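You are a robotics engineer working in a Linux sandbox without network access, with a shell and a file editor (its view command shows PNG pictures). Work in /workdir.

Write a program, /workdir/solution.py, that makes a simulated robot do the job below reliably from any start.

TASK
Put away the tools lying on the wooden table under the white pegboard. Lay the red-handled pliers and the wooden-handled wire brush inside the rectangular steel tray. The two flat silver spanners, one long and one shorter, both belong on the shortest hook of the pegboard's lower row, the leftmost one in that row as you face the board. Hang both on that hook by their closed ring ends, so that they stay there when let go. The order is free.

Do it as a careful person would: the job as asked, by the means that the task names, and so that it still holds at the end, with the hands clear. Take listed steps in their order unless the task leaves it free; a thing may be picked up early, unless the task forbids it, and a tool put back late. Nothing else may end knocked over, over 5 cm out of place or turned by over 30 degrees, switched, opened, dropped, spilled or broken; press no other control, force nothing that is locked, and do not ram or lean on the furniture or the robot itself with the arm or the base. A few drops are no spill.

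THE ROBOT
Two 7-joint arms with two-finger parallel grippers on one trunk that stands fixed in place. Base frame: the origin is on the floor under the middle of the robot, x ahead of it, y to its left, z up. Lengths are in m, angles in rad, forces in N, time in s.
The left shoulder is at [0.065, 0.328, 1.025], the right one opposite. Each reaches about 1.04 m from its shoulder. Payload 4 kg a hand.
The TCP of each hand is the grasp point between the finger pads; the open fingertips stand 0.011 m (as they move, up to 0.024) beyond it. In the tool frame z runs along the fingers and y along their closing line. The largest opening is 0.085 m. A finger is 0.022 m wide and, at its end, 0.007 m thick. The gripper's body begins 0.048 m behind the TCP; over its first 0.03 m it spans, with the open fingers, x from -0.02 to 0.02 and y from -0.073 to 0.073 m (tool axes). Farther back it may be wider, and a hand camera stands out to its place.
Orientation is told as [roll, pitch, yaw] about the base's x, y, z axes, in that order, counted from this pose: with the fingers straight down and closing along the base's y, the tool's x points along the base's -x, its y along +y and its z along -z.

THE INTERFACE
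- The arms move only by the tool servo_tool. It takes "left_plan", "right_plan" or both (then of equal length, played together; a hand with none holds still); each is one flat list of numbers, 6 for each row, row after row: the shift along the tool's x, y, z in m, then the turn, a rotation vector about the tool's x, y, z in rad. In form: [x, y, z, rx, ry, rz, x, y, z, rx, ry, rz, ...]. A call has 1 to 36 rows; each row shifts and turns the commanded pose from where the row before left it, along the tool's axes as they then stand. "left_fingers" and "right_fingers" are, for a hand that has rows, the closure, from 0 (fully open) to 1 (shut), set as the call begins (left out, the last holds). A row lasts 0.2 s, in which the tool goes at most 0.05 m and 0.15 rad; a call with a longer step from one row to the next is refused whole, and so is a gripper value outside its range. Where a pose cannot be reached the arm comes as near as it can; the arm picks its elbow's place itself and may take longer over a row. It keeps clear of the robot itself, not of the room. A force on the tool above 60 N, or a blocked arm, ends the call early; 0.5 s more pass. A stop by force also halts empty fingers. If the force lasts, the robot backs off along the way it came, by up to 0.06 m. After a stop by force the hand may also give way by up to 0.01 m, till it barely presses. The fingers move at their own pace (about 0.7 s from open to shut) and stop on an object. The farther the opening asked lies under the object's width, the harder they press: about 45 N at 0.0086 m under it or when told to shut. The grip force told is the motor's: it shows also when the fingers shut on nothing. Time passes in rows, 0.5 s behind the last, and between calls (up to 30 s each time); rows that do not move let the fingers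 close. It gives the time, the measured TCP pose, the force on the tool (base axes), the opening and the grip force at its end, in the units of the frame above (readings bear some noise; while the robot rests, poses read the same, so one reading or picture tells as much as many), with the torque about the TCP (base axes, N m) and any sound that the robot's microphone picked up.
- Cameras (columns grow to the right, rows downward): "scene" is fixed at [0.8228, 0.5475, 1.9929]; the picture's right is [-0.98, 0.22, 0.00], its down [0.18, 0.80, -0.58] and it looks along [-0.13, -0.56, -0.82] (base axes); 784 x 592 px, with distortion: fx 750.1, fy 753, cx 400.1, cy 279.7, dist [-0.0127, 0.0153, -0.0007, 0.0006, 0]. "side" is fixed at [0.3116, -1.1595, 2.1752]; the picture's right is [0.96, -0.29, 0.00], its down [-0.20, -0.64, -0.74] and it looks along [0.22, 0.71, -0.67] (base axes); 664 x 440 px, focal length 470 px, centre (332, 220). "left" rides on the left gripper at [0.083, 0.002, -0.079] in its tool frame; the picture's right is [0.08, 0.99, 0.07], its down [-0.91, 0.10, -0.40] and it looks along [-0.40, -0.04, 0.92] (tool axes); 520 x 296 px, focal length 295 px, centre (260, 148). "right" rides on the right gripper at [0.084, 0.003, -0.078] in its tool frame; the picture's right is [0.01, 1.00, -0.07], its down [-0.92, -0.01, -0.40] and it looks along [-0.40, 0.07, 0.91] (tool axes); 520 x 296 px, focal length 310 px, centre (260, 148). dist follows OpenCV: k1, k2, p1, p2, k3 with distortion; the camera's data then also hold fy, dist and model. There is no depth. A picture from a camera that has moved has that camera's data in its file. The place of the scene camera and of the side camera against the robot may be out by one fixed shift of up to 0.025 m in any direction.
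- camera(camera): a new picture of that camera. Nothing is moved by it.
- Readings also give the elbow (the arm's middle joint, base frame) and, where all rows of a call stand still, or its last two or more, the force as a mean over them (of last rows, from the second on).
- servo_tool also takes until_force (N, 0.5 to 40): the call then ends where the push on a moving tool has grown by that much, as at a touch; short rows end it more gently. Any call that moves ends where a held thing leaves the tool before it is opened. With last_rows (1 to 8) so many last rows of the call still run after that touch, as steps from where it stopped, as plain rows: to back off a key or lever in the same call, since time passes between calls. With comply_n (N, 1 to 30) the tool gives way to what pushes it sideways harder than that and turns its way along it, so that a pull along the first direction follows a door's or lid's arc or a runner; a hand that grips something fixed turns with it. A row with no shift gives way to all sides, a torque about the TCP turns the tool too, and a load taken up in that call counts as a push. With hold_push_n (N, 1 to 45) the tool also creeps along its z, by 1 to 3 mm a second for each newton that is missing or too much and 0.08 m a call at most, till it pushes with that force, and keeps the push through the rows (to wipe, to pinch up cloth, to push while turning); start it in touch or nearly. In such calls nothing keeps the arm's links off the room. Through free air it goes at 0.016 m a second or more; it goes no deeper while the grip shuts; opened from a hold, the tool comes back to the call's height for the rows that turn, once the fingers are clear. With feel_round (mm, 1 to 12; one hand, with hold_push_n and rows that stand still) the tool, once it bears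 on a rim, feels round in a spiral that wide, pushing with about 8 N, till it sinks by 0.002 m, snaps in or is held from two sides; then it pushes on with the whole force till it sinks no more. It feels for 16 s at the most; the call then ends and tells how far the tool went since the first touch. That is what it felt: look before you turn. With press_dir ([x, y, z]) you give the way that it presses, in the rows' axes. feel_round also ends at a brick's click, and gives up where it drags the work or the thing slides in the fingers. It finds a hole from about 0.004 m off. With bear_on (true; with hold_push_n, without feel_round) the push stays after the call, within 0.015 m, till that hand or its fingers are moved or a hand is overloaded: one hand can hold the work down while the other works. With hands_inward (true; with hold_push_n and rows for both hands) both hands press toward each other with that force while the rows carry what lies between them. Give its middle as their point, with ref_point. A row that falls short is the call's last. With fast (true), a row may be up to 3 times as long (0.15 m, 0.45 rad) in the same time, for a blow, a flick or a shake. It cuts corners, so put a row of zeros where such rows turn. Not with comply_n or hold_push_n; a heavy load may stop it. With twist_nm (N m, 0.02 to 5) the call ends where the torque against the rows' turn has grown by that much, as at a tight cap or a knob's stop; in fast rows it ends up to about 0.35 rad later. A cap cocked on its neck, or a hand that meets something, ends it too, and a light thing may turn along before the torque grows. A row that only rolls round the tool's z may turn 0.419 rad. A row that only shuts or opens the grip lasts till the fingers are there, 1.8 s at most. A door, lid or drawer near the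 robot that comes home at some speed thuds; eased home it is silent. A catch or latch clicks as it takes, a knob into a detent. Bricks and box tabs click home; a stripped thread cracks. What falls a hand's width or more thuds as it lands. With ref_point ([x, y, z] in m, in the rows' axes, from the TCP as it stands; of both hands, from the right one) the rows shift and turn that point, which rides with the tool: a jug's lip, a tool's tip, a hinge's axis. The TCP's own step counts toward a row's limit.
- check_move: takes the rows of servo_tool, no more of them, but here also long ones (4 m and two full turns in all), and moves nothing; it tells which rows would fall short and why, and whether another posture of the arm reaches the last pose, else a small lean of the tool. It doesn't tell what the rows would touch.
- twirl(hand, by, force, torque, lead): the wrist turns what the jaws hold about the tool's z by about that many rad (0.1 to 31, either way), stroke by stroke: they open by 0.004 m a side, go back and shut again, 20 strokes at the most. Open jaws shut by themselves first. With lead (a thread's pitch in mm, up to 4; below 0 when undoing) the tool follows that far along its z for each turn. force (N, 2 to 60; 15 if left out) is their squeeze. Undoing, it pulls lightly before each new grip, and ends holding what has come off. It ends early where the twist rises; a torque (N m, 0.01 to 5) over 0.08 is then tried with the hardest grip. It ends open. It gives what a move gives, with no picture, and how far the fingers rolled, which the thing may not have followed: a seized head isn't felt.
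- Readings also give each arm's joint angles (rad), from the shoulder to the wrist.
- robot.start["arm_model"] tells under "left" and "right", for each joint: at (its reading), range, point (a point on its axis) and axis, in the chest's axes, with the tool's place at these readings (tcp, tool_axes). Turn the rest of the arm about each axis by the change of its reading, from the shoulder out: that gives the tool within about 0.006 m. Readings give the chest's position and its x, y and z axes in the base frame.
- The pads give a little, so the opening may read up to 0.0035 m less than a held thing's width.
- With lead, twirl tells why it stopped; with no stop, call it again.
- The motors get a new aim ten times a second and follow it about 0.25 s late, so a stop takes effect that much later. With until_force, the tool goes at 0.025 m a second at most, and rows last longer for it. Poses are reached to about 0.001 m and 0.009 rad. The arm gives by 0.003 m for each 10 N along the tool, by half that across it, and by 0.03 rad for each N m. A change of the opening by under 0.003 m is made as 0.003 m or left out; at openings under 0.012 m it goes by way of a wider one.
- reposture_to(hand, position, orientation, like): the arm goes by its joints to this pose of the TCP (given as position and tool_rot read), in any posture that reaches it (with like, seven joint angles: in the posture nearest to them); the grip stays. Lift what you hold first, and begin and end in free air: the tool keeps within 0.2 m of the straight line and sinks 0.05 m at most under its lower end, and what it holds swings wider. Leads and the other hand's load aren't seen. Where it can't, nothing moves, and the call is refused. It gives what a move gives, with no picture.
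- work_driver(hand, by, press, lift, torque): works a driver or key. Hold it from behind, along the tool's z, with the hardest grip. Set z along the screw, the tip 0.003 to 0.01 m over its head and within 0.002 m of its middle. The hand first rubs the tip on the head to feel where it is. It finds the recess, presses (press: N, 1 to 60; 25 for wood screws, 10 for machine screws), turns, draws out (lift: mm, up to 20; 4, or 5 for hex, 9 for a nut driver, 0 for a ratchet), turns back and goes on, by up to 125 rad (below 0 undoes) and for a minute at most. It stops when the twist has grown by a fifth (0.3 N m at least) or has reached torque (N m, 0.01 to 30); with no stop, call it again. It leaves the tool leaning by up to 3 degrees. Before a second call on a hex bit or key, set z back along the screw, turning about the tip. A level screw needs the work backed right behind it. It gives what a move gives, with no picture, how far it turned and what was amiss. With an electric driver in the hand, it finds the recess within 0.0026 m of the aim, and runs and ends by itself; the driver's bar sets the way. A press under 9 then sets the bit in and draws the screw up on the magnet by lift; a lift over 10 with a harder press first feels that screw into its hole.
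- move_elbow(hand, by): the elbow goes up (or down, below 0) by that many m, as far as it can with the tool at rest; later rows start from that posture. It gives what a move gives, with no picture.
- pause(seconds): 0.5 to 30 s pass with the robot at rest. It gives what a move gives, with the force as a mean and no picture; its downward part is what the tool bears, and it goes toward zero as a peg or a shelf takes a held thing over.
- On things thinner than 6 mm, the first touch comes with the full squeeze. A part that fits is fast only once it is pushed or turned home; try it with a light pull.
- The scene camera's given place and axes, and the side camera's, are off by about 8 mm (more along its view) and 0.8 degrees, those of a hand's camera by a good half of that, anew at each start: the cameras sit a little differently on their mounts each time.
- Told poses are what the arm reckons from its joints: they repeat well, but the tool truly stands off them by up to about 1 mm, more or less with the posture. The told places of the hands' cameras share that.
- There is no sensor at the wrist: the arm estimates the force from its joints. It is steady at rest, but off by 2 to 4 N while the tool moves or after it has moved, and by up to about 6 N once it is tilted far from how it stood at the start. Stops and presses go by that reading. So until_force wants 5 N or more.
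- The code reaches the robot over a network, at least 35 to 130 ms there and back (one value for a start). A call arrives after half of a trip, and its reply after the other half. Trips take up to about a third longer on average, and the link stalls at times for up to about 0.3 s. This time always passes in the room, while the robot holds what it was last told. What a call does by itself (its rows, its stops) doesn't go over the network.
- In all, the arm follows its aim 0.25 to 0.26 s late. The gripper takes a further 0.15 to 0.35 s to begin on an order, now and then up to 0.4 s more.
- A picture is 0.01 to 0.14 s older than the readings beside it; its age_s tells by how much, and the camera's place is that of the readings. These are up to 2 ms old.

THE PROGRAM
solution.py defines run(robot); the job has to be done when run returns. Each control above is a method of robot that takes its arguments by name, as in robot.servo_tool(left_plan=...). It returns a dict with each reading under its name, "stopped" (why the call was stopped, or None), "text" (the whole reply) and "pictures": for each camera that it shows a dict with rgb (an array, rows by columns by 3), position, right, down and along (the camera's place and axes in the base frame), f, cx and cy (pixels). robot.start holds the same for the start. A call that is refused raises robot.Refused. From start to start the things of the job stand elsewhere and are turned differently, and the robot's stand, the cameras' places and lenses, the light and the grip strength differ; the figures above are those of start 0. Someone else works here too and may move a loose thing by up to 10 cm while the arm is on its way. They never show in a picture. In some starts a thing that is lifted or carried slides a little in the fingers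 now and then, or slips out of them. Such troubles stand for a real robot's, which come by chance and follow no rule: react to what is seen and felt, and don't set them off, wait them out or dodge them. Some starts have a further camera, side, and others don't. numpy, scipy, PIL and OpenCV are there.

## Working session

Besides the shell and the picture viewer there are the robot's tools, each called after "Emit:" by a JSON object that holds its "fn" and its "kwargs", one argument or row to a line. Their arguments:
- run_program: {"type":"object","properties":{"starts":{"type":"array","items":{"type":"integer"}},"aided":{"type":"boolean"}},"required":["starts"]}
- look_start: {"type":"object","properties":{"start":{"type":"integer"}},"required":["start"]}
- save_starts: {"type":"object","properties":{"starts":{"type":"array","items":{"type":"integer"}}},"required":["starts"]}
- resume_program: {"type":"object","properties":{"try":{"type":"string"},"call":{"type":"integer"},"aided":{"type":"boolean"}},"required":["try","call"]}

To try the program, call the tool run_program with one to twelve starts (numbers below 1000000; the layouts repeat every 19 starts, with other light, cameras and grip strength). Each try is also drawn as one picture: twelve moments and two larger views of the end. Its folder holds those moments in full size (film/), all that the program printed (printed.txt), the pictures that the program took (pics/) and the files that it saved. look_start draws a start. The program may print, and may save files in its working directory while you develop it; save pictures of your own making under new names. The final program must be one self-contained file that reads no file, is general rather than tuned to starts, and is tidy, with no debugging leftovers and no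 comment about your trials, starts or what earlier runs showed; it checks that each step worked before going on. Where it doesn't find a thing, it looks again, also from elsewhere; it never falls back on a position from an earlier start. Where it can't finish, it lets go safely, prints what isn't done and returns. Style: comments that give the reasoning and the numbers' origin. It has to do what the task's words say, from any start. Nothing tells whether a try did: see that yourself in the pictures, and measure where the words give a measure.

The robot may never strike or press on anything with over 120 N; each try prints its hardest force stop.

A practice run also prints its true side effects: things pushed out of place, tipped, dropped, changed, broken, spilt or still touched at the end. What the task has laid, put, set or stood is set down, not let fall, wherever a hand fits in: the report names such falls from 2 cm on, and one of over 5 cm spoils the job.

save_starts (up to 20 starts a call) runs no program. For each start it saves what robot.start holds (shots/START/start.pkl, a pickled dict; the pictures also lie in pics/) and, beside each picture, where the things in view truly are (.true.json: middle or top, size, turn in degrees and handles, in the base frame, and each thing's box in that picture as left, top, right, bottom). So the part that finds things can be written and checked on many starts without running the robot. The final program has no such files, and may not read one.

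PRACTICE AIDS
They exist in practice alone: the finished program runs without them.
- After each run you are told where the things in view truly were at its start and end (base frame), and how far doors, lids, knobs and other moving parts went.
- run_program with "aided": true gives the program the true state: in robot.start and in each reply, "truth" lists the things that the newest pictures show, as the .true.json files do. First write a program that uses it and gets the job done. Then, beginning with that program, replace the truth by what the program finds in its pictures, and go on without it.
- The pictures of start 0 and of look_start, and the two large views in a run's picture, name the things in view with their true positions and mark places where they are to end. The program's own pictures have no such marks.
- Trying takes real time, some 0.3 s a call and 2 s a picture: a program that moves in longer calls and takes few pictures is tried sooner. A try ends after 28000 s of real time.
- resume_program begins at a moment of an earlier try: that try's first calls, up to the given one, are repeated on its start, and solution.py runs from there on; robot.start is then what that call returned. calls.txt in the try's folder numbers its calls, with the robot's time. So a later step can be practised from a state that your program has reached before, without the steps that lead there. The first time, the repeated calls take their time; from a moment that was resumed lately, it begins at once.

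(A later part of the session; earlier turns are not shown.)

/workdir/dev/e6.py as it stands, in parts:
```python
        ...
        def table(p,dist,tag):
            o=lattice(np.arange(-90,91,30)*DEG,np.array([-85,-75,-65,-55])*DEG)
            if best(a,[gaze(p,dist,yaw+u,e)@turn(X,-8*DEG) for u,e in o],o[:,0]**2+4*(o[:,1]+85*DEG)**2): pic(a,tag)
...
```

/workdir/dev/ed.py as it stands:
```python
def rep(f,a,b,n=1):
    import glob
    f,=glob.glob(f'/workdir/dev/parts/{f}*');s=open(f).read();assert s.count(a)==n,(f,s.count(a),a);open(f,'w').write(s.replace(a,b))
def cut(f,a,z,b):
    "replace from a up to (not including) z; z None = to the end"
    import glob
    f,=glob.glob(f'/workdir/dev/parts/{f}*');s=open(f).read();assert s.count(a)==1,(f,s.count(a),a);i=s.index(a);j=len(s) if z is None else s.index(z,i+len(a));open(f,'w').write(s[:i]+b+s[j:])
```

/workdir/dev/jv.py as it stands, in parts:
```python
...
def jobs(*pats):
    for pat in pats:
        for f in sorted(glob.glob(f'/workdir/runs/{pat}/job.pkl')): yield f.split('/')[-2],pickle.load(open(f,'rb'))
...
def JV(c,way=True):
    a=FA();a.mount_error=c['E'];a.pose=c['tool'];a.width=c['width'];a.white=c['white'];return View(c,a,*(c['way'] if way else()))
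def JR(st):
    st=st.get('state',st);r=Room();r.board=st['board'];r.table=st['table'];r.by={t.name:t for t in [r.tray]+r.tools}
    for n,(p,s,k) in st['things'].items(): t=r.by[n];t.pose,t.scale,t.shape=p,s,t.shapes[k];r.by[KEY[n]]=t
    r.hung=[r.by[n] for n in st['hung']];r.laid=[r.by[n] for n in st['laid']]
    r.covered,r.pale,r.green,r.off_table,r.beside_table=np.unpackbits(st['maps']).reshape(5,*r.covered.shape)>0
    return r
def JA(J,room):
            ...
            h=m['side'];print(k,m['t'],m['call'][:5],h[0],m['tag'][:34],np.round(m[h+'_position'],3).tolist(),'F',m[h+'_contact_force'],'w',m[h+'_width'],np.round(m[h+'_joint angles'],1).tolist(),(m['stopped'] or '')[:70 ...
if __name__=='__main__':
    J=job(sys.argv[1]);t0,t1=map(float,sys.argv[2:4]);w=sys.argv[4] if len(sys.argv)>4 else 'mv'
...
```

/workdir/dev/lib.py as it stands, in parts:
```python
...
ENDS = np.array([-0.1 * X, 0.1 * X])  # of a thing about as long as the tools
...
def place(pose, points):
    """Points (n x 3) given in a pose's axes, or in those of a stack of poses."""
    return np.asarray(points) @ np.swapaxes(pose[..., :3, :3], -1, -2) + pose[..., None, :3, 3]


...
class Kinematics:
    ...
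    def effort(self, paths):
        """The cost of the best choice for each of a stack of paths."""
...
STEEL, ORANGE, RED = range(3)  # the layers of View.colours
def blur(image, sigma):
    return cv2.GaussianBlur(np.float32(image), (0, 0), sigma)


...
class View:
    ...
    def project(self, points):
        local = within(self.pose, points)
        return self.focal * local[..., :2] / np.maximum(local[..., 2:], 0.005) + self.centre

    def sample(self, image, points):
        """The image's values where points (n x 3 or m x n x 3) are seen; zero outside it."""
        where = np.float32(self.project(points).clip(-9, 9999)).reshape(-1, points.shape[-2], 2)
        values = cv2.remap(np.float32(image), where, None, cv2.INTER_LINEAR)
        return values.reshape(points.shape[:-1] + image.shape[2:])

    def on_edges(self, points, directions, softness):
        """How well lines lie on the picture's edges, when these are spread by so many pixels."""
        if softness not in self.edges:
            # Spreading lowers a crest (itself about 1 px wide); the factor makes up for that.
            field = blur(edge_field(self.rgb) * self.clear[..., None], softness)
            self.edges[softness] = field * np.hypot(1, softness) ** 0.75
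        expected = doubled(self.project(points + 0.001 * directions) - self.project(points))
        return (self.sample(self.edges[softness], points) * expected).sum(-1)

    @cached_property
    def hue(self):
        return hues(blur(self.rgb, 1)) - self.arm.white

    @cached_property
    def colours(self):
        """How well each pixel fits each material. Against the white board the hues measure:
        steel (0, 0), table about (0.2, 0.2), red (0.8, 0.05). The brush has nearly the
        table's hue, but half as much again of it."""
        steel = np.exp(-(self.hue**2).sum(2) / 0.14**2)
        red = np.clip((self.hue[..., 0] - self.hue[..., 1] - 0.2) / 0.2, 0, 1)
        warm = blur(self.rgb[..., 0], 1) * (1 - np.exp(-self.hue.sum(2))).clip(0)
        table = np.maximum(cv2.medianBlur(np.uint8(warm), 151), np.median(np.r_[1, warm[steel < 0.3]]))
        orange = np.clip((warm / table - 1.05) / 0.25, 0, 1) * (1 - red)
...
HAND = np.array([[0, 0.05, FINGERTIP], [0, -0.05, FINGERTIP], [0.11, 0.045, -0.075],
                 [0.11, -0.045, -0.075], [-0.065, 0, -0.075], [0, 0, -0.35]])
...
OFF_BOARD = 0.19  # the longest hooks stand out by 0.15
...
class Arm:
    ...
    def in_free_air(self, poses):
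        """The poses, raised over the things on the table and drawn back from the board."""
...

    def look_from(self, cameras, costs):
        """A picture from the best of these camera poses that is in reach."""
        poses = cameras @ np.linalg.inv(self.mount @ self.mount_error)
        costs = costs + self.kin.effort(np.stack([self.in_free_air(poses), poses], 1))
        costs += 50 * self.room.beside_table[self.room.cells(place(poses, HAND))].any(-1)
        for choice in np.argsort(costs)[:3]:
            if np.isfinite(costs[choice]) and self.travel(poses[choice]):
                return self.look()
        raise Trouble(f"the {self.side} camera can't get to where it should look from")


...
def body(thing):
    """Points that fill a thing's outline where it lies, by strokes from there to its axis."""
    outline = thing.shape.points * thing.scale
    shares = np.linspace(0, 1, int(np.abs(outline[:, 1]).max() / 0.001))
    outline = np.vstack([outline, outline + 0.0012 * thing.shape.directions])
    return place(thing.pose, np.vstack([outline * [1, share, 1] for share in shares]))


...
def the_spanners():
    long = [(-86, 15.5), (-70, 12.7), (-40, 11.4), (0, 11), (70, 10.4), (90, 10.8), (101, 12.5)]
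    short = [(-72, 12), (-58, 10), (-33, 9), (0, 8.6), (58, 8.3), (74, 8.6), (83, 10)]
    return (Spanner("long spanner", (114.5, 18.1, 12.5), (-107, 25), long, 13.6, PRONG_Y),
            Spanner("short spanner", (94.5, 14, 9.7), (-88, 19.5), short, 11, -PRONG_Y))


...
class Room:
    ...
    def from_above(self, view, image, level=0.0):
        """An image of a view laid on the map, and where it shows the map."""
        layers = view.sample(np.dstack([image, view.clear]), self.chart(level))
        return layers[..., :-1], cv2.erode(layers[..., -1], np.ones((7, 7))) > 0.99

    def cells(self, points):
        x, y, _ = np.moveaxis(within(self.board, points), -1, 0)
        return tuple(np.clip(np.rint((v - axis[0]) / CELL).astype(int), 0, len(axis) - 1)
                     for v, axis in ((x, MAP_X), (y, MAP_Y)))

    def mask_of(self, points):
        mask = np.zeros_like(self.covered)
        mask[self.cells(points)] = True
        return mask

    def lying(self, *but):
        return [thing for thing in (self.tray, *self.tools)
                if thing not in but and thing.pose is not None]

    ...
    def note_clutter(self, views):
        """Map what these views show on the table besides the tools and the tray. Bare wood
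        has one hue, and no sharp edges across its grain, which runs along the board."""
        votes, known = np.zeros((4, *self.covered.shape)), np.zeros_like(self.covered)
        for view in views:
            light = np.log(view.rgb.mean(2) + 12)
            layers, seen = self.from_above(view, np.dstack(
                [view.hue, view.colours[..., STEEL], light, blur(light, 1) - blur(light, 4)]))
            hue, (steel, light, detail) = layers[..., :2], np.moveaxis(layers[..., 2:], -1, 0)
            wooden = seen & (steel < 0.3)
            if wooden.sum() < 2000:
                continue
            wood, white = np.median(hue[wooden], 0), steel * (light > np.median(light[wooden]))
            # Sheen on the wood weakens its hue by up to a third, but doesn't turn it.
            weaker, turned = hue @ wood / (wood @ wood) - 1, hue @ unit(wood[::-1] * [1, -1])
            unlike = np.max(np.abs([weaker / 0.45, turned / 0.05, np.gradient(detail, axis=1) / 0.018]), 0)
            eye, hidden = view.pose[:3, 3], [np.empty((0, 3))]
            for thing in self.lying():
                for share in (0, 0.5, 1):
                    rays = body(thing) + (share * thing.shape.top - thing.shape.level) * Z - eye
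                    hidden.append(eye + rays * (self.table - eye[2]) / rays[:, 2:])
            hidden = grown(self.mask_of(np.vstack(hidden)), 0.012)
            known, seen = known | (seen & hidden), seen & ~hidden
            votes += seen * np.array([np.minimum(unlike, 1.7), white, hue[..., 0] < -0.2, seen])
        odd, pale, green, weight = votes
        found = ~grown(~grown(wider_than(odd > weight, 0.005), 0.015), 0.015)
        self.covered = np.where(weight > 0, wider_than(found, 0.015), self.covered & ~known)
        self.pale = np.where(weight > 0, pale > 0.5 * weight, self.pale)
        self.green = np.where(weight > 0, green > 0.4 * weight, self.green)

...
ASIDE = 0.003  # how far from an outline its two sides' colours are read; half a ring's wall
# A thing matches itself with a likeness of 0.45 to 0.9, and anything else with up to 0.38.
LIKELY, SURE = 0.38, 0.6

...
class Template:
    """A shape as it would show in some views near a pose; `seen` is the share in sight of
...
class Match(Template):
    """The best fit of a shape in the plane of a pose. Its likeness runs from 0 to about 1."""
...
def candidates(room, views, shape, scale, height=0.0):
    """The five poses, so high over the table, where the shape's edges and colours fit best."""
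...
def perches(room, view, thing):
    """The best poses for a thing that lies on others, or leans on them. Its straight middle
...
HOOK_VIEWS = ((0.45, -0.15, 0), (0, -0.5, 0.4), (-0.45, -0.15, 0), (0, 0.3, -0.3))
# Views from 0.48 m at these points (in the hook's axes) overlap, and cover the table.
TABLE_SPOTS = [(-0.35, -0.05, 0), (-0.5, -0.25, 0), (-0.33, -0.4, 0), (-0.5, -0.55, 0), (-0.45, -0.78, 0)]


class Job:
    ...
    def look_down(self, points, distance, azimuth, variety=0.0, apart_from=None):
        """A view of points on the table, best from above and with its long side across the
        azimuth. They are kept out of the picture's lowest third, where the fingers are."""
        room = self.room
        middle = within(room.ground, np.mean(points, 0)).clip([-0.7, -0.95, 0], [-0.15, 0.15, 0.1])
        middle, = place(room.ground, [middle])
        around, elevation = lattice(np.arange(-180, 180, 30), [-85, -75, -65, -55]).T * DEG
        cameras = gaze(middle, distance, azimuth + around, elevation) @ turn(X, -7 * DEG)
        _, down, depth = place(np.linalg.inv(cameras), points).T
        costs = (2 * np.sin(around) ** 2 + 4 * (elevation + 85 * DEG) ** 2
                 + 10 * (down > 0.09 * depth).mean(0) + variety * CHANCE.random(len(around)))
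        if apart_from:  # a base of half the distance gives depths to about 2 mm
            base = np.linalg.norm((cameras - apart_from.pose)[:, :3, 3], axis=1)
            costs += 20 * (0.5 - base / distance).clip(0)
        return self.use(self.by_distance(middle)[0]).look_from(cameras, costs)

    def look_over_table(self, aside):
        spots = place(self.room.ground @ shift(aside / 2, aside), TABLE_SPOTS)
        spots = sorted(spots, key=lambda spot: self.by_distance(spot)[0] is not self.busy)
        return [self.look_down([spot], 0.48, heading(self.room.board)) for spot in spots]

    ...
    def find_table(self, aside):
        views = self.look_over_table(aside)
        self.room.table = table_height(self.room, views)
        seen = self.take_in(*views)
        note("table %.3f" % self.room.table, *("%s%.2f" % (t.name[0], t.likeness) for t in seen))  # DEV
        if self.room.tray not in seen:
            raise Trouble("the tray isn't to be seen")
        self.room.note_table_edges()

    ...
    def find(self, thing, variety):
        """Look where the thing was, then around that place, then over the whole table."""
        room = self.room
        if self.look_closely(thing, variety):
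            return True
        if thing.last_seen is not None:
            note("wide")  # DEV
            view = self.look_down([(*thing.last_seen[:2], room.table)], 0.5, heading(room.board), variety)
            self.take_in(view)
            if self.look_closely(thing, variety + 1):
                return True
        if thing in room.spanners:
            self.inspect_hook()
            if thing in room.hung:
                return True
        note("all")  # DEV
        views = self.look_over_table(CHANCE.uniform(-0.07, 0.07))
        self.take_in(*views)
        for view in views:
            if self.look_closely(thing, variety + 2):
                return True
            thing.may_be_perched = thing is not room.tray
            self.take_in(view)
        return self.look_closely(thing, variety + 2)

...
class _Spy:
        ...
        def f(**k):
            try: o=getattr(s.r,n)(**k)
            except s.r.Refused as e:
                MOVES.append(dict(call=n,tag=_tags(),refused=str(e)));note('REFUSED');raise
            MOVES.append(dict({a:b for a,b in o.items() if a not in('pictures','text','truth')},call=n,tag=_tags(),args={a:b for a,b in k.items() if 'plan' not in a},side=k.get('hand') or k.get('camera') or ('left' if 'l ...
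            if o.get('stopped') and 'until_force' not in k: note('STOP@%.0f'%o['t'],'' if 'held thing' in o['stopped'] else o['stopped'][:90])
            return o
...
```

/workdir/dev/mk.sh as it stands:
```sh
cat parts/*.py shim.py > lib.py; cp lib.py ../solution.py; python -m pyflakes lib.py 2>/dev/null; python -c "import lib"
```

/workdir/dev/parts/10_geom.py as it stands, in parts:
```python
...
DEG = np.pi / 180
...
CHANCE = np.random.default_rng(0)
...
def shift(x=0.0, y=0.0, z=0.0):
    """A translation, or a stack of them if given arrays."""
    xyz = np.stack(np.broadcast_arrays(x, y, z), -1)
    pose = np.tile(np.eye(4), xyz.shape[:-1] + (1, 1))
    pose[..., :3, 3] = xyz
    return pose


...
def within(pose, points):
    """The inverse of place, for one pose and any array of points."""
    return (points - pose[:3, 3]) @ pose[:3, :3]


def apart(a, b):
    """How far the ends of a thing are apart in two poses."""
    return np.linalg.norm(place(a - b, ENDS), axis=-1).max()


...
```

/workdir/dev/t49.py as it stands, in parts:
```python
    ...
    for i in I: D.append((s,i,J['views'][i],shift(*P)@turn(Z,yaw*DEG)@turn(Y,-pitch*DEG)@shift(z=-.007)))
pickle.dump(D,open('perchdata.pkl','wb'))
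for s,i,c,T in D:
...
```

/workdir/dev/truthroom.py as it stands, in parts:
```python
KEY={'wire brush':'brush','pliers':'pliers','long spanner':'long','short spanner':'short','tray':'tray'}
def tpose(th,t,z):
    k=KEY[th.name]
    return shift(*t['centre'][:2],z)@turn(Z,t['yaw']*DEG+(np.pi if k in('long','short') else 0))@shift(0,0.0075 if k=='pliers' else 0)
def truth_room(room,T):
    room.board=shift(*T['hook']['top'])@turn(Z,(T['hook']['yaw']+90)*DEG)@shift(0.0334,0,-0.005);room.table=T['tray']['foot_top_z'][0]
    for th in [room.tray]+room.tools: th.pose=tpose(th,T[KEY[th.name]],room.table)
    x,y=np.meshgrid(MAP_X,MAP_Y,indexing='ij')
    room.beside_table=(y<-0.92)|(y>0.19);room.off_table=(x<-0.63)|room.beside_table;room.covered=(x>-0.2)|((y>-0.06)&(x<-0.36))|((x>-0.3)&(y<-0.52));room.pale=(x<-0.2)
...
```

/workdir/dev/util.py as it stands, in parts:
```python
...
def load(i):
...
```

View /workdir/dev/a.png

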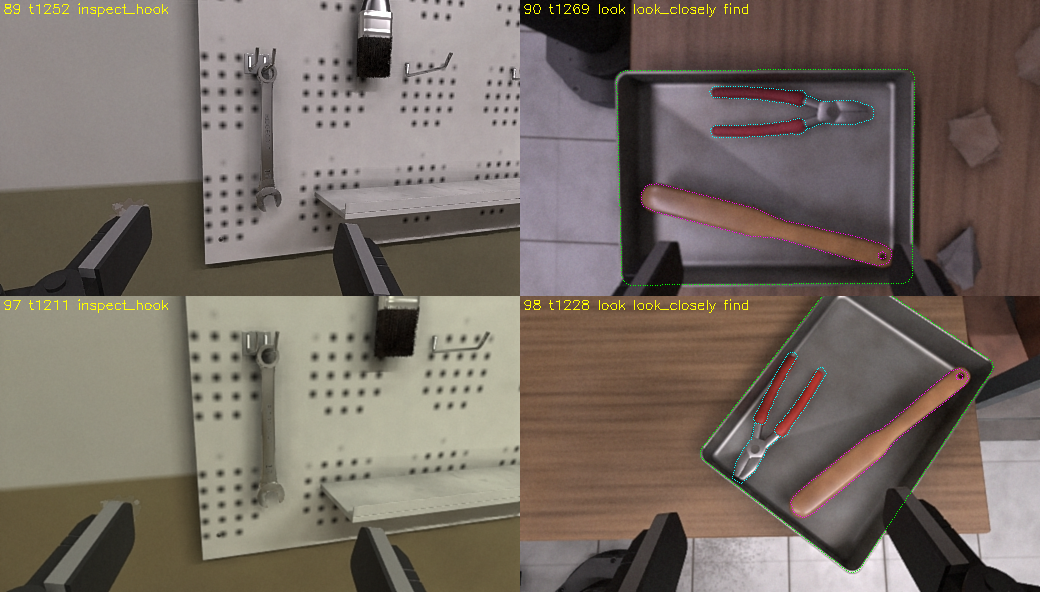

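```bash
cd /workdir/dev; nproc; cat dv.py | head -40; cat > t52.py <<'E'
from jv import *
import lib
from multiprocessing import Pool
MODE=[0]
def fit(self, poses, scales, softness):
    shape = self.shape
    scaled = shape.points * np.reshape(scales, (-1, 1, 1))
    points, *sides = (place(poses, scaled + side * ASIDE * shape.outward) for side in (0, -1, 1))
    directions = shape.directions @ np.swapaxes(poses[:, :3, :3], 1, 2)
    own = np.s_[:, np.arange(len(shape.colours)), shape.colours]
    fit = np.zeros(points.shape[:2])
    for view, weight in self.views:
        edge = view.on_edges(points, directions, softness)
        inner, outer = (view.sample(view.colours, side)[own] for side in sides)
        if MODE[0]:
            if not hasattr(view,'light'): view.light=np.log(blur(view.rgb.mean(2),1)+12)
            li,lo=(view.sample(view.light,side) for side in sides)
            d=(lo-li).clip(0) if MODE[0]==1 else lo-li
            outer=outer*(1-inner*(1-np.exp(-(d/.35)**2)))
        fit += weight * (edge * (0.25 + 0.45 * inner) + 0.5 * (inner - outer))
    parts = np.maximum(fit @ shape.parts.T / self.shares, 0.01)
    return np.exp(np.log(parts) @ self.shares / self.shares.sum())
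Template.fit=fit
def one(a):
    s,i,c,T=a;v=JV(c);room=JR(c);th=room.by['long spanner'];o='%s %3d'%(s,i)
    for k in (0,1,2):
        MODE[0]=k;m=Match([v],th.shape,T,1.0)
        ms=[Match([v],th.shape,p,th.scale) for p in perches(room,v,th)]
        ms=[x for x in ms if x.in_sight]
        ok=[np.abs(v.project(place(x.pose,ENDS))-v.project(place(m.pose,ENDS))).max()<22 for x in ms]
        o+=' | T%.2f hit%.2f false%.2f'%(m.likeness,max([x.likeness for x,g in zip(ms,ok) if g],default=0),max([x.likeness for x,g in zip(ms,ok) if not g],default=0))
    return o
if __name__=='__main__':
    cv2.setNumThreads(1)
    with Pool(3) as P:
        for o in P.imap(one,pickle.load(open('perchdata.pkl','rb'))): print(o,flush=True)
E
OMP_NUM_THREADS=1 timeout 570 python t52.py
```

```text
2
from lib import *
import pickle,glob,sys
np.set_printoptions(precision=2,suppress=True,linewidth=200)
def logs(pat):
    for f in sorted(glob.glob(f'/workdir/runs/{pat}/log.pkl'),key=lambda f:int(f.split('start')[1].split('/')[0])): yield f.split('/')[-2],pickle.load(open(f,'rb'))
class FA:
    white=np.zeros(2);wood=np.array([.2,.2]);mount_error=np.eye(4)
    def read(s,n): return s.width
def V(c,E=np.eye(4),a=None):
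    a=a or FA();a.mount_error=E;a.pose=c['tool'];a.width=c['width'];return View(c,a)
def HK(T): return shift(*T['hook']['top'])@turn(Z,(T['hook']['yaw']+90)*DEG)
def montage(ims,n,name='a.png'):
    ims=[np.uint8(np.clip(i if i.ndim==3 else np.dstack([i]*3),0,255)) for i in ims]
    h=max(i.shape[0] for i in ims);w=max(i.shape[1] for i in ims)
    ims=[np.pad(i,((0,h-i.shape[0]),(0,w-i.shape[1]),(0,0))) for i in ims]
    while len(ims)%n: ims.append(ims[0]*0)
    cv2.imwrite('/workdir/dev/'+name,np.vstack([np.hstack(ims[k:k+n]) for k in range(0,len(ims),n)])[...,::-1])
def calib(n,L):
    import os
    f=f'/workdir/runs/{n}/cal.pkl'
    if not os.path.exists(f):
        H=HK(L[0]['T']);o={}
        for h in ('left','right'):
            k=[i for i,c in enumerate(L) if c['cam']==h and c['tag'] in('board','hook')];vs=[V(L[i]) for i in k]
            try: E,P,S=adjust(vs,H@shift(0.033,-0.3))
            except Exception as e: print(n,h,e);E,P,S=np.eye(4),None,None
            o[h]=(E,P,S,{i:v.pose for i,v in zip(k,vs)})
        pickle.dump(o,open(f,'wb'))
    o=pickle.load(open(f,'rb'));vs=[];A={h:FA() for h in o}
    for i,c in enumerate(L):
        if c['cam'] not in o: continue
        v=V(c,o[c['cam']][0],A[c['cam']]);v.pose=o[c['cam']][3].get(i,v.pose);v.tag=c['tag'];v.cam=c['cam'];v.truth=c['truth'];v.c=c;vs.append(v)
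    room=Room();truth_room(room,L[0]['T'])
    for h,a in A.items():
        def med(vs,P):
            w=np.vstack([v.sample(hues(v.rgb),P)[v.sample(v.clear,P)>0.99] for v in vs]);return np.median(w,0)
        a.white=med([v for v in vs if v.cam==h and v.tag=='board'],place(room.board,lattice([0],np.arange(-.6,.05,.02),np.arange(-.15,.15,.02))))
        tv=[v for v in vs if v.cam==h and v.tag=='table']
        if tv: a.wood=med(tv,place(room.ground,lattice(np.arange(-.45,-.15,.02),np.arange(-.5,-.1,.02),[0])))-a.white
    return o,vs
028_start18  62 | T0.28 hit0.28 false0.28 | T0.42 hit0.00 false0.43 | T0.51 hit0.52 false0.47
028_start18  64 | T0.29 hit0.30 false0.27 | T0.41 hit0.00 false0.42 | T0.50 hit0.51 false0.00
028_start18  65 | T0.39 hit0.00 false0.35 | T0.43 hit0.00 false0.35 | T0.48 hit0.36 false0.38
028_start22  64 | T0.37 hit0.38 false0.00 | T0.47 hit0.49 false0.00 | T0.59 hit0.61 false0.00
028_start22  66 | T0.37 hit0.00 false0.00 | T0.52 hit0.00 false0.00 | T0.53 hit0.00 false0.00
028_start22  71 | T0.32 hit0.00 false0.00 | T0.49 hit0.00 false0.00 | T0.50 hit0.00 false0.00
028_start24  70 | T0.44 hit0.45 false0.32 | T0.55 hit0.56 false0.00 | T0.63 hit0.64 false0.00
028_start24  72 | T0.32 hit0.00 false0.00 | T0.42 hit0.00 false0.00 | T0.46 hit0.00 false0.00
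028_start24 135 | T0.43 hit0.43 false0.33 | T0.53 hit0.53 false0.39 | T0.61 hit0.62 false0.49
028_start28  47 | T0.48 hit0.48 false0.00 | T0.48 hit0.49 false0.42 | T0.64 hit0.64 false0.00
028_start28  50 | T0.44 hit0.45 false0.00 | T0.44 hit0.46 false0.46 | T0.58 hit0.59 false0.00
028_start33  76 | T0.12 hit0.22 false0.28 | T0.15 hit0.27 false0.32 | T0.17 hit0.33 false0.39
028_start33  92 | T0.17 hit0.00 false0.28 | T0.19 hit0.27 false0.33 | T0.19 hit0.00 false0.40
028_start33 101 | T0.16 hit0.00 false0.29 | T0.17 hit0.33 false0.33 | T0.20 hit0.34 false0.39
027_start18  40 | T0.45 hit0.45 false0.00 | T0.57 hit0.57 false0.32 | T0.65 hit0.66 false0.45
027_start18  44 | T0.45 hit0.00 false0.00 | T0.58 hit0.60 false0.00 | T0.66 hit0.68 false0.00
```

```bash
cd /workdir/dev; cat > t53.py <<'E'
from t52 import *
def one(s):
    J=job(s);Vs=J['views'];I=[i for i,c in enumerate(Vs) if 'find_table' in c['tag']][-5:];R=[]
    room=JR(Vs[I[-1]+1]);vs=[JV(Vs[i]) for i in I]
    for name,views in [('all',vs)]+[('one',[v]) for v in vs[::2]]:
      for th in room.spanners+((room.tray,) if name=='all' else ()):
        if th.pose is None: continue
        C=candidates(room,views,th.shape,th.scale)
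        for k in (0,2):
            MODE[0]=k;m=Match(views,th.shape,th.pose,th.scale)
            if m.in_sight and m.seen>.6: R.append((name,th.name[0],k,'T',m.likeness))
            for p in C:
                x=Match(views,th.shape,p,th.scale)
                if not x.seen>.6: continue
                g=room.mask_of(body(x));ov=lambda t:t.pose is not None and (g&room.mask_of(body(t))).sum()>.4*g.sum()
                kind='same' if apart(x.pose,th.pose)<.012 else 'own' if ov(th) else 'other' if any(map(ov,room.tools)) else 'F'
                R.append((name,th.name[0],k,kind,x.likeness-(m.likeness if kind=='own' else 0)))
    for i,c in enumerate(Vs):
        if 'see_again' in c['tag']:
            room=JR(c);th=min(room.lying(room.tray),key=lambda t:np.linalg.norm((t.pose-c['tool'])[:2,3]))
            if th in room.spanners:
                v=JV(c);l=[]
                for k in (0,2): MODE[0]=k;m=Match([v],th.shape,th.pose,th.scale);l.append(m)
                if m.shares.sum()>.3:
                    for k,m in zip((0,2),l): R.append(('near','s',k,'T' if l[0].likeness>.18 else 'F',m.likeness))
                    R.append(('near','s',2,'diff',apart(l[0].pose,l[1].pose)*1e3))
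    return R
if __name__=='__main__':
    import collections
    cv2.setNumThreads(1);D=collections.defaultdict(list)
    with Pool(2) as P:
        for R in P.imap(one,[f.split('/')[-1] for f in glob.glob('/workdir/runs/02[67]_*')]):
            for *k,v in R: D[tuple(k)].append(v)
    for k in sorted(D,key=lambda k:(k[0],k[1],k[3],k[2])):
        if k[3]!='same': print(*k,len(D[k]),np.percentile(D[k],[0,10,50,90,100]))
E
OMP_NUM_THREADS=1 timeout 1500 python t53.py
```

```text
all l 0 F 31 [0.06 0.12 0.17 0.21 0.25]
all l 2 F 31 [0.1  0.14 0.23 0.3  0.34]
all l 0 T 24 [0.4  0.49 0.56 0.61 0.63]
all l 2 T 24 [0.46 0.56 0.64 0.67 0.69]
all l 0 other 29 [0.1  0.11 0.14 0.16 0.2 ]
all l 2 other 29 [0.11 0.11 0.16 0.18 0.28]
all l 0 own 36 [-0.47 -0.39 -0.29 -0.24 -0.18]
all l 2 own 36 [-0.48 -0.43 -0.29 -0.23 -0.18]
all s 0 T 23 [0.43 0.45 0.54 0.59 0.62]
all s 2 T 23 [0.46 0.49 0.57 0.63 0.64]
all s 0 other 69 [0.24 0.26 0.29 0.33 0.37]
all s 2 other 69 [0.31 0.32 0.37 0.42 0.44]
all s 0 own 23 [-0.32 -0.29 -0.26 -0.2  -0.16]
all s 2 own 23 [-0.3  -0.28 -0.25 -0.18 -0.15]
all t 0 F 22 [0.02 0.03 0.09 0.19 0.22]
all t 2 F 22 [0.03 0.03 0.12 0.27 0.27]
all t 0 T 24 [0.47 0.49 0.55 0.64 0.76]
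all t 2 T 24 [0.59 0.61 0.69 0.77 0.79]
all t 0 own 71 [-0.6  -0.48 -0.32 -0.    0.01]
all t 2 own 71 [-0.65 -0.58 -0.38 -0.    0.01]
near s 0 T 198 [0.48 0.63 0.73 0.79 0.86]
near s 2 T 198 [0.52 0.66 0.76 0.82 0.89]
near s 2 diff 198 [0.   0.   0.   0.5  6.25]
one l 0 F 135 [0.02 0.12 0.18 0.23 0.28]
one l 2 F 135 [0.03 0.15 0.24 0.31 0.39]
one l 0 T 31 [0.45 0.53 0.59 0.64 0.72]
one l 2 T 31 [0.56 0.56 0.62 0.71 0.77]
one l 0 other 104 [0.09 0.11 0.15 0.18 0.23]
one l 2 other 104 [0.1  0.11 0.16 0.21 0.28]
one l 0 own 44 [-0.47 -0.4  -0.3  -0.24 -0.21]
one l 2 own 44 [-0.5  -0.43 -0.28 -0.22 -0.18]
one s 0 F 99 [0.08 0.16 0.21 0.26 0.3 ]
one s 2 F 99 [0.1  0.2  0.27 0.35 0.38]
one s 0 T 61 [0.47 0.51 0.55 0.62 0.7 ]
one s 2 T 61 [0.52 0.55 0.6  0.64 0.73]
one s 0 other 100 [0.17 0.25 0.3  0.36 0.45]
one s 2 other 100 [0.26 0.3  0.37 0.45 0.5 ]
one s 0 own 66 [-0.48 -0.29 -0.25 -0.21 -0.18]
one s 2 own 66 [-0.52 -0.3  -0.24 -0.19 -0.15]
```

```bash
cd /workdir/dev; cat > p14.py <<'E'
from ed import *
rep('25','''    @cached_property
    def hue(self):''','''    @cached_property
    def light(self):
        return np.log(self.rgb.mean(2) + 12)  # the offset keeps the grain in the dark from counting

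    @cached_property
    def hue(self):''')
rep('60','''            light = np.log(view.rgb.mean(2) + 12)
            layers, seen = self.from_above(view, np.dstack(
                [view.hue, view.colours[..., STEEL], light, blur(light, 1) - blur(light, 4)]))
''','''            detail = blur(view.light, 1) - blur(view.light, 4)
            layers, seen = self.from_above(
                view, np.dstack([view.hue, view.colours[..., STEEL], view.light, detail]))
''')
rep('65','''        light = np.log(view.rgb.mean(2) + 12)
        grains.append((blur(light, 1.2) - blur(light, 4)).clip(-0.02, 0.02)''','''        grains.append((blur(view.light, 1.2) - blur(view.light, 4)).clip(-0.02, 0.02)''')
rep('65','''            fit += weight * (edge * (0.25 + 0.45 * inner) + 0.5 * (inner - outer))
''','''            # Paper and wire mesh have the hue of steel, and differ from it only in lightness.
            step = np.subtract(*(view.sample(view.light, side) for side in sides))
            outer *= 1 - inner * (1 - np.exp(-(step / 0.4) ** 2))
            fit += weight * (edge * (0.25 + 0.45 * inner) + 0.5 * (inner - outer))
''')
rep('65','''# A thing matches itself with a likeness of 0.45 to 0.9, and anything else with up to 0.38.
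LIKELY, SURE = 0.38, 0.6''','''# A thing matches itself with a likeness of 0.46 to 0.9, and clutter with up to 0.4.
LIKELY, SURE = 0.43, 0.65''')
E
python p14.py; sh mk.sh
sed -i 's/^Template.fit=fit/pass/; s/for k in (0,1,2)/for k in (2,)/' t52.py; sed -i 's/for k in (0,2):$/for k in (2,):/' t53.py
OMP_NUM_THREADS=1 timeout 280 python t52.py; OMP_NUM_THREADS=1 timeout 290 python t53.py | grep -v own
```

```text
028_start18  62 | T0.53 hit0.54 false0.00
028_start18  64 | T0.52 hit0.53 false0.00
028_start18  65 | T0.49 hit0.37 false0.38
028_start22  64 | T0.61 hit0.63 false0.00
028_start22  66 | T0.53 hit0.00 false0.00
028_start22  71 | T0.52 hit0.00 false0.00
028_start24  70 | T0.65 hit0.66 false0.00
028_start24  72 | T0.48 hit0.00 false0.38
028_start24 135 | T0.62 hit0.63 false0.50
028_start28  47 | T0.63 hit0.64 false0.00
028_start28  50 | T0.58 hit0.59 false0.51
028_start33  76 | T0.17 hit0.33 false0.39
028_start33  92 | T0.20 hit0.00 false0.39
028_start33 101 | T0.19 hit0.33 false0.39
027_start18  40 | T0.66 hit0.66 false0.48
027_start18  44 | T0.65 hit0.69 false0.00
all l 2 F 31 [0.14 0.16 0.24 0.29 0.33]
all l 2 T 24 [0.47 0.57 0.65 0.68 0.7 ]
all l 2 other 29 [0.11 0.11 0.16 0.18 0.28]
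all s 2 T 23 [0.47 0.5  0.58 0.63 0.65]
all s 2 other 69 [0.32 0.34 0.39 0.43 0.45]
all t 2 F 22 [0.03 0.04 0.12 0.27 0.3 ]
all t 2 T 24 [0.6  0.63 0.7  0.78 0.8 ]
near s 0 T 198 [0.52 0.66 0.76 0.82 0.88]
near s 2 T 198 [0.52 0.66 0.76 0.82 0.88]
near s 2 diff 198 [0. 0. 0. 0. 0.]
one l 2 F 135 [0.03 0.16 0.24 0.31 0.38]
one l 2 T 31 [0.56 0.57 0.63 0.72 0.78]
one l 2 other 104 [0.1  0.12 0.16 0.21 0.29]
one s 2 F 99 [0.1  0.2  0.27 0.35 0.38]
one s 2 T 61 [0.52 0.55 0.6  0.65 0.73]
one s 2 other 100 [0.26 0.32 0.38 0.46 0.5 ]
```

```bash
cd /workdir/dev; cat > p15.py <<'E'
from ed import *
cut('30','    def look_from(self','        for choice in','''    def look_from(self, cameras, costs, off_board=0.0):
        """A picture from the best of these camera poses that is in reach, and that keeps the
        hand so far from the board."""
        room, poses = self.room, cameras @ np.linalg.inv(self.mount @ self.mount_error)
        hand = place(poses, HAND)
        risky = room.beside_table[room.cells(hand)] | (within(room.board, hand)[..., 0] > -off_board)
        costs = (costs + 50 * risky.any(-1)
                 + self.kin.effort(np.stack([self.in_free_air(poses), poses], 1)))
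''')
rep('90','.look_from(cameras, costs)','.look_from(cameras, costs, OFF_BOARD)')
rep('90','''# Views from 0.48 m at these points (in the hook's axes) overlap, and cover the table.
TABLE_SPOTS = [(-0.35, -0.05, 0), (-0.5, -0.25, 0), (-0.33, -0.4, 0), (-0.5, -0.55, 0), (-0.45, -0.78, 0)]
''','''# Views from 0.48 m at these points (in the hook's axes) overlap, and cover the table. The
# strip under the board's shelf is only searched for a thing that is missing.
TABLE_SPOTS = [(-0.35, -0.05), (-0.5, -0.25), (-0.33, -0.4), (-0.5, -0.55), (-0.45, -0.78)]
BACK_SPOTS = [(-0.15, -0.1), (-0.15, -0.55)]
''')
rep('90','''    def look_over_table(self, aside):
        spots = place(self.room.ground @ shift(aside / 2, aside), TABLE_SPOTS)
''','''    def look_over_table(self, spots, aside):
        spots = place(self.room.ground, [(x + aside / 2, y + aside, 0) for x, y in spots])
''')
rep('90','self.look_over_table(aside)','self.look_over_table(TABLE_SPOTS, aside)')
rep('90','self.look_over_table(CHANCE.uniform','self.look_over_table(TABLE_SPOTS + BACK_SPOTS, CHANCE.uniform')
E
python p15.py; sh mk.sh; cat > t54.py <<'E'
from jv import *
# how near did the hand come to the board in the views from above, and are the back spots in reach
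for s,J in jobs('027_*','026_*'):
    b=J['end']['board'];x=max(within(b,place(c['tool'],HAND))[:,0].max() for c in J['views'] if 'look_closely' in c['tag'] or 'table' in c['tag'])
    room=JR(J['end']);j=Job.__new__(Job);j.room=room;j.arms=JA(J,room);j.busy=None;j.use=lambda a:a;o=[]
    for a in j.arms:
        a.travel=lambda p,a=a:o.append('%s el%.0f x%.2f'%(a.side[0],np.arcsin((p@a.mount)[2,2])/DEG,within(b,place(p,HAND))[:,0].max())) or True;a.look=lambda:0
    try: j.look_over_table(BACK_SPOTS,0)
    except Trouble as t: o.append('NO')
    print(s,'%.2f'%x,*o)
E
python t54.py
```

```text
027_start1 -0.18 l el-81 x-0.25 l el-61 x-0.32
027_start12 -0.28 l el-82 x-0.25 l el-72 x-0.29
027_start14 -0.34 l el-82 x-0.25 r el-82 x-0.25
027_start17 -0.31 l el-82 x-0.25 r el-82 x-0.24
027_start18 -0.32 l el-82 x-0.24 r el-82 x-0.25
027_start20 -0.15 l el-82 x-0.25 l el-72 x-0.28
027_start21 -0.23 l el-82 x-0.24 l el-72 x-0.32
027_start23 -0.21 l el-82 x-0.25 l el-72 x-0.29
027_start5 -0.20 l el-81 x-0.24 l el-71 x-0.28
027_start6 -0.32 l el-82 x-0.24 l el-82 x-0.24
027_start7 -0.32 l el-81 x-0.25 r el-82 x-0.26
027_start8 -0.32 l el-82 x-0.24 l el-72 x-0.32
026_start1 -0.30 l el-81 x-0.25 l el-61 x-0.32
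026_start10 -0.19 l el-82 x-0.25 l el-72 x-0.29
026_start11 -0.29 r el-82 x-0.23 r el-82 x-0.23
026_start12 -0.35 l el-82 x-0.25 l el-72 x-0.29
026_start13 -0.32 l el-82 x-0.25 r el-82 x-0.24
026_start14 -0.32 l el-82 x-0.24 r el-82 x-0.24
026_start15 -0.27 l el-82 x-0.25 l el-72 x-0.28
026_start16 -0.31 l el-82 x-0.25 l el-72 x-0.28
026_start3 -0.30 l el-82 x-0.24 r el-82 x-0.24
026_start4 -0.30 l el-82 x-0.24 l el-72 x-0.28
026_start7 -0.32 l el-81 x-0.25 r el-82 x-0.26
026_start9 -0.32 l el-82 x-0.25 r el-82 x-0.25
```

```bash
cd /workdir/dev; sed -i 's/^NDROP=2/NDROP=1/' stress.py; cat >> stress.py <<'E'
_ri=Room.__init__
def _ri2(s):
    _ri(s);s.tools[2:]=s.tools[:1:-1]
Room.__init__=_ri2
E
cat lib.py stress.py > ../solution.py; cp -r parts parts_029; cd ..; python -c "
import solution as s;print([t.name for t in s.Room().tools])"
```

```text
['wire brush', 'pliers', 'short spanner', 'long spanner']
```

Emit:
{"fn": "run_program", "kwargs": {
  "starts": [18,22,24,26,28,30,33,40],
  "aided": true
}}

```text
start 18: the program ran to its end; ended at 916 s after 388 calls; force stops 0; side effects: pliers was dropped, not set down; pliers was let fall 14 cm into its place; picture: runs/029_start18/film.png
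truly, at the start (base frame, m): pliers middle [0.514, -0.12, 0.761], turned -2.0 degrees; sample tray middle [0.615, -0.321, 0.776], turned -173.0 degrees; wire brush middle [0.735, 0.036, 0.773], turned 108.0 degrees; spanner middle [0.568, 0.101, 0.759], turned 91.0 degrees; bottom left pegboard hook top [1.0, 0.409, 1.415], turned -86.0 degrees; spanner middle [0.675, -0.061, 0.758], turned 106.0 degrees; intake form middle [0.557, 0.387, 0.754], its own corners [[0.442, 0.445, 0.754], [0.464, 0.299, 0.753], [0.671, 0.329, 0.753], [0.65, 0.476, 0.754]], 100% lying open
truly, at the end (base frame, m): pliers middle [0.647, -0.287, 0.765], turned 6.0 degrees; sample tray middle [0.614, -0.321, 0.776], turned -173.0 degrees; wire brush middle [0.62, -0.367, 0.777], turned 172.0 degrees; spanner middle [0.989, 0.418, 1.29], turned -158.0 degrees; bottom left pegboard hook top [1.0, 0.409, 1.415], turned -86.0 degrees; spanner middle [1.013, 0.399, 1.312], turned -171.0 degrees; paint brush middle [1.028, 0.233, 1.513], turned -176.0 degrees
5 <All four tools are put away.>

start 22: the program ran to its end; ended at 2030 s after 712 calls; force stops 0; side effects: pliers was dropped, not set down; spanner was dropped, not set down; spanner was dropped, not set down; picture: runs/029_start22/film.png
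truly, at the start (base frame, m): pliers middle [0.473, 0.026, 0.762], turned -63.0 degrees; sample tray middle [0.68, -0.464, 0.777], turned -119.0 degrees; wire brush middle [0.763, -0.06, 0.775], turned 91.0 degrees; spanner middle [0.602, 0.02, 0.76], turned 94.0 degrees; bottom left pegboard hook top [1.006, 0.306, 1.417], turned -85.0 degrees; spanner middle [0.679, 0.033, 0.759], turned -79.0 degrees; intake form middle [0.563, 0.282, 0.755], its own corners [[0.448, 0.339, 0.755], [0.47, 0.193, 0.755], [0.678, 0.224, 0.755], [0.656, 0.371, 0.755]], 100% lying open
truly, at the end (base frame, m): pliers middle [0.65, -0.48, 0.766], turned 54.0 degrees; sample tray middle [0.68, -0.465, 0.777], turned -119.0 degrees; wire brush middle [0.725, -0.483, 0.779], turned 77.0 degrees; spanner middle [1.014, 0.316, 1.291], turned -159.0 degrees; bottom left pegboard hook top [1.006, 0.306, 1.417], turned -85.0 degrees; spanner middle [0.913, 0.3, 0.855], turned 170.0 degrees; paint brush middle [1.035, 0.13, 1.515], turned -175.0 degrees
11 <Not put away: short spanner.>

start 24: the program ran to its end; ended at 980 s after 455 calls; force stops 0; side effects: spanner was dropped, not set down; wire brush was dropped, not set down; spanner was dropped, not set down; picture: runs/029_start24/film.png
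truly, at the start (base frame, m): pliers middle [0.68, 0.048, 0.765], turned -63.0 degrees; sample tray middle [0.931, -0.13, 0.78], turned -175.0 degrees; wire brush middle [0.795, 0.234, 0.778], turned -41.0 degrees; spanner middle [0.59, 0.291, 0.763], turned -137.0 degrees; bottom left pegboard hook top [0.752, 0.723, 1.42], turned -47.0 degrees; spanner middle [0.706, 0.168, 0.762], turned -62.0 degrees; intake form middle [0.42, 0.428, 0.758], its own corners [[0.295, 0.402, 0.758], [0.403, 0.301, 0.758], [0.546, 0.455, 0.758], [0.437, 0.556, 0.758]], 100% lying open
truly, at the end (base frame, m): pliers middle [0.882, -0.093, 0.769], turned -168.0 degrees; sample tray middle [0.931, -0.13, 0.78], turned -175.0 degrees; wire brush middle [0.934, -0.178, 0.782], turned 177.0 degrees; spanner middle [0.751, 0.736, 1.294], turned -119.0 degrees; bottom left pegboard hook top [0.752, 0.723, 1.42], turned -47.0 degrees; spanner middle [0.755, 0.71, 1.318], turned -126.0 degrees; paint brush middle [0.884, 0.603, 1.518], turned -137.0 degrees
4 <All four tools are put away.>

start 26: the program ran to its end; ended at 1768 s after 625 calls; force stops 0; side effects: wire brush was dropped, not set down; spanner was dropped, not set down; pliers was dropped, not set down; spanner was dropped, not set down; wire brush was let fall 16 cm into its place; picture: runs/029_start26/film.png
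truly, at the start (base frame, m): pliers middle [0.518, -0.191, 0.776], turned 32.0 degrees; sample tray middle [0.589, -0.538, 0.79], turned -86.0 degrees; wire brush middle [0.74, -0.083, 0.788], turned 65.0 degrees; spanner middle [0.5, 0.001, 0.774], turned -88.0 degrees; bottom left pegboard hook top [1.02, 0.274, 1.43], turned -87.0 degrees; spanner middle [0.624, -0.032, 0.773], turned 109.0 degrees; intake form middle [0.577, 0.259, 0.768], its own corners [[0.463, 0.319, 0.769], [0.482, 0.173, 0.768], [0.69, 0.199, 0.768], [0.671, 0.346, 0.768]], 100% lying open
truly, at the end (base frame, m): pliers middle [0.645, -0.53, 0.78], turned -91.0 degrees; sample tray middle [0.591, -0.537, 0.79], turned -86.0 degrees; wire brush middle [0.854, -0.171, 0.788], turned 90.0 degrees; spanner middle [1.026, 0.284, 1.304], turned -161.0 degrees; bottom left pegboard hook top [1.02, 0.274, 1.43], turned -87.0 degrees; spanner middle [0.949, 0.253, 0.868], turned -161.0 degrees; paint brush middle [1.045, 0.097, 1.528], turned -177.0 degrees
12 <Not put away: wire brush, short spanner.>

start 28: the program ran to its end; ended at 1066 s after 433 calls; force stops 0; side effects: spanner was dropped, not set down; wire brush was dropped, not set down; spanner was dropped, not set down; pliers was dropped, not set down; picture: runs/029_start28/film.png
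truly, at the start (base frame, m): pliers middle [0.543, -0.107, 0.775], turned -98.0 degrees; sample tray middle [0.685, -0.336, 0.79], turned -104.0 degrees; wire brush middle [0.751, -0.039, 0.788], turned 84.0 degrees; spanner middle [0.517, 0.159, 0.773], turned -88.0 degrees; bottom left pegboard hook top [0.994, 0.436, 1.43], turned -83.0 degrees; spanner middle [0.658, 0.038, 0.772], turned 103.0 degrees; intake form middle [0.552, 0.395, 0.768], its own corners [[0.435, 0.447, 0.768], [0.463, 0.302, 0.768], [0.669, 0.342, 0.768], [0.641, 0.487, 0.768]], 100% lying open
truly, at the end (base frame, m): pliers middle [0.642, -0.339, 0.779], turned 76.0 degrees; sample tray middle [0.685, -0.336, 0.79], turned -104.0 degrees; wire brush middle [0.735, -0.349, 0.792], turned -89.0 degrees; spanner middle [1.002, 0.447, 1.304], turned -156.0 degrees; bottom left pegboard hook top [0.994, 0.436, 1.43], turned -83.0 degrees; spanner middle [0.71, 0.316, 0.784], turned -10.0 degrees; paint brush middle [1.03, 0.261, 1.528], turned -173.0 degrees
7 <Not put away: short spanner.>

start 30: the program ran to its end; ended at 1112 s after 518 calls; force stops 0; side effects: pliers was dropped, not set down; wire brush was dropped, not set down; spanner was dropped, not set down; pliers was let fall 13 cm into its place; picture: runs/029_start30/film.png
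truly, at the start (base frame, m): pliers middle [0.304, -0.433, 0.773], turned 60.0 degrees; sample tray middle [0.14, -0.837, 0.788], turned -117.0 degrees; wire brush middle [0.512, -0.591, 0.785], turned 51.0 degrees; spanner middle [0.406, -0.45, 0.771], turned 53.0 degrees; bottom left pegboard hook top [0.933, -0.536, 1.427], turned -131.0 degrees; spanner middle [0.44, -0.517, 0.77], turned 46.0 degrees; jaw crusher hopper lid middle [0.505, 0.639, 0.935], turned to -0.0 degrees (shut 0.0, open 100.0); intake form middle [0.606, -0.237, 0.766], its own corners [[0.566, -0.115, 0.766], [0.477, -0.234, 0.765], [0.645, -0.36, 0.765], [0.734, -0.241, 0.765]], 100% lying open
truly, at the end (base frame, m): pliers middle [0.143, -0.797, 0.777], turned -109.0 degrees; sample tray middle [0.139, -0.837, 0.788], turned -117.0 degrees; wire brush middle [0.185, -0.875, 0.789], turned -136.0 degrees; spanner middle [0.931, -0.522, 1.302], turned 156.0 degrees; bottom left pegboard hook top [0.933, -0.536, 1.427], turned -131.0 degrees; spanner middle [0.934, -0.552, 1.324], turned 151.0 degrees; paint brush middle [0.828, -0.68, 1.525], turned 139.0 degrees
truly, parts that move: jaw crusher hopper lid turns from 0 (shut) to 100 (open) degrees: -0 at the start, -0 to -0 on the way, -0 at the end
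8 <All four tools are put away.>

start 33: the program ran to its end; ended at 1323 s after 465 calls; force stops 0; side effects: wire brush was dropped, not set down; wire brush was let fall 13 cm into its place; picture: runs/029_start33/film.png
truly, at the start (base frame, m): pliers middle [0.489, -0.277, 0.759], turned 97.0 degrees; sample tray middle [0.635, -0.586, 0.774], turned -159.0 degrees; wire brush middle [0.689, -0.339, 0.772], turned -9.0 degrees; spanner middle [0.564, -0.087, 0.757], turned 80.0 degrees; bottom left pegboard hook top [1.022, 0.216, 1.414], turned -84.0 degrees; spanner middle [0.668, -0.128, 0.756], turned 107.0 degrees
truly, at the end (base frame, m): pliers middle [0.658, -0.547, 0.763], turned 22.0 degrees; sample tray middle [0.635, -0.586, 0.774], turned -159.0 degrees; wire brush middle [0.657, -0.63, 0.776], turned -174.0 degrees; spanner middle [1.031, 0.226, 1.288], turned -157.0 degrees; bottom left pegboard hook top [1.022, 0.216, 1.414], turned -84.0 degrees; spanner middle [0.989, -0.076, 0.756], turned 128.0 degrees; paint brush middle [1.054, 0.04, 1.512], turned -174.0 degrees
7 <Not put away: short spanner.>

start 40: the program ran to its end; ended at 1051 s after 430 calls; force stops 0; side effects: pliers was dropped, not set down; spanner was dropped, not set down; wire brush was dropped, not set down; spanner was dropped, not set down; picture: runs/029_start40/film.png
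truly, at the start (base frame, m): pliers middle [0.495, 0.306, 0.759], turned -34.0 degrees; sample tray middle [0.896, 0.041, 0.774], turned -88.0 degrees; wire brush middle [0.808, 0.286, 0.772], turned -124.0 degrees; spanner middle [0.432, 0.499, 0.757], turned -119.0 degrees; bottom left pegboard hook top [0.646, 0.905, 1.414], turned -43.0 degrees; spanner middle [0.649, 0.393, 0.756], turned -53.0 degrees
truly, at the end (base frame, m): pliers middle [0.891, 0.01, 0.763], turned -51.0 degrees; sample tray middle [0.896, 0.041, 0.774], turned -88.0 degrees; wire brush middle [0.932, 0.048, 0.776], turned 115.0 degrees; spanner middle [0.632, 0.904, 1.288], turned -117.0 degrees; bottom left pegboard hook top [0.646, 0.905, 1.414], turned -43.0 degrees; spanner middle [0.664, 0.907, 1.311], turned -124.0 degrees; paint brush middle [0.786, 0.794, 1.512], turned -134.0 degrees
6 <Not put away: short spanner.>
```

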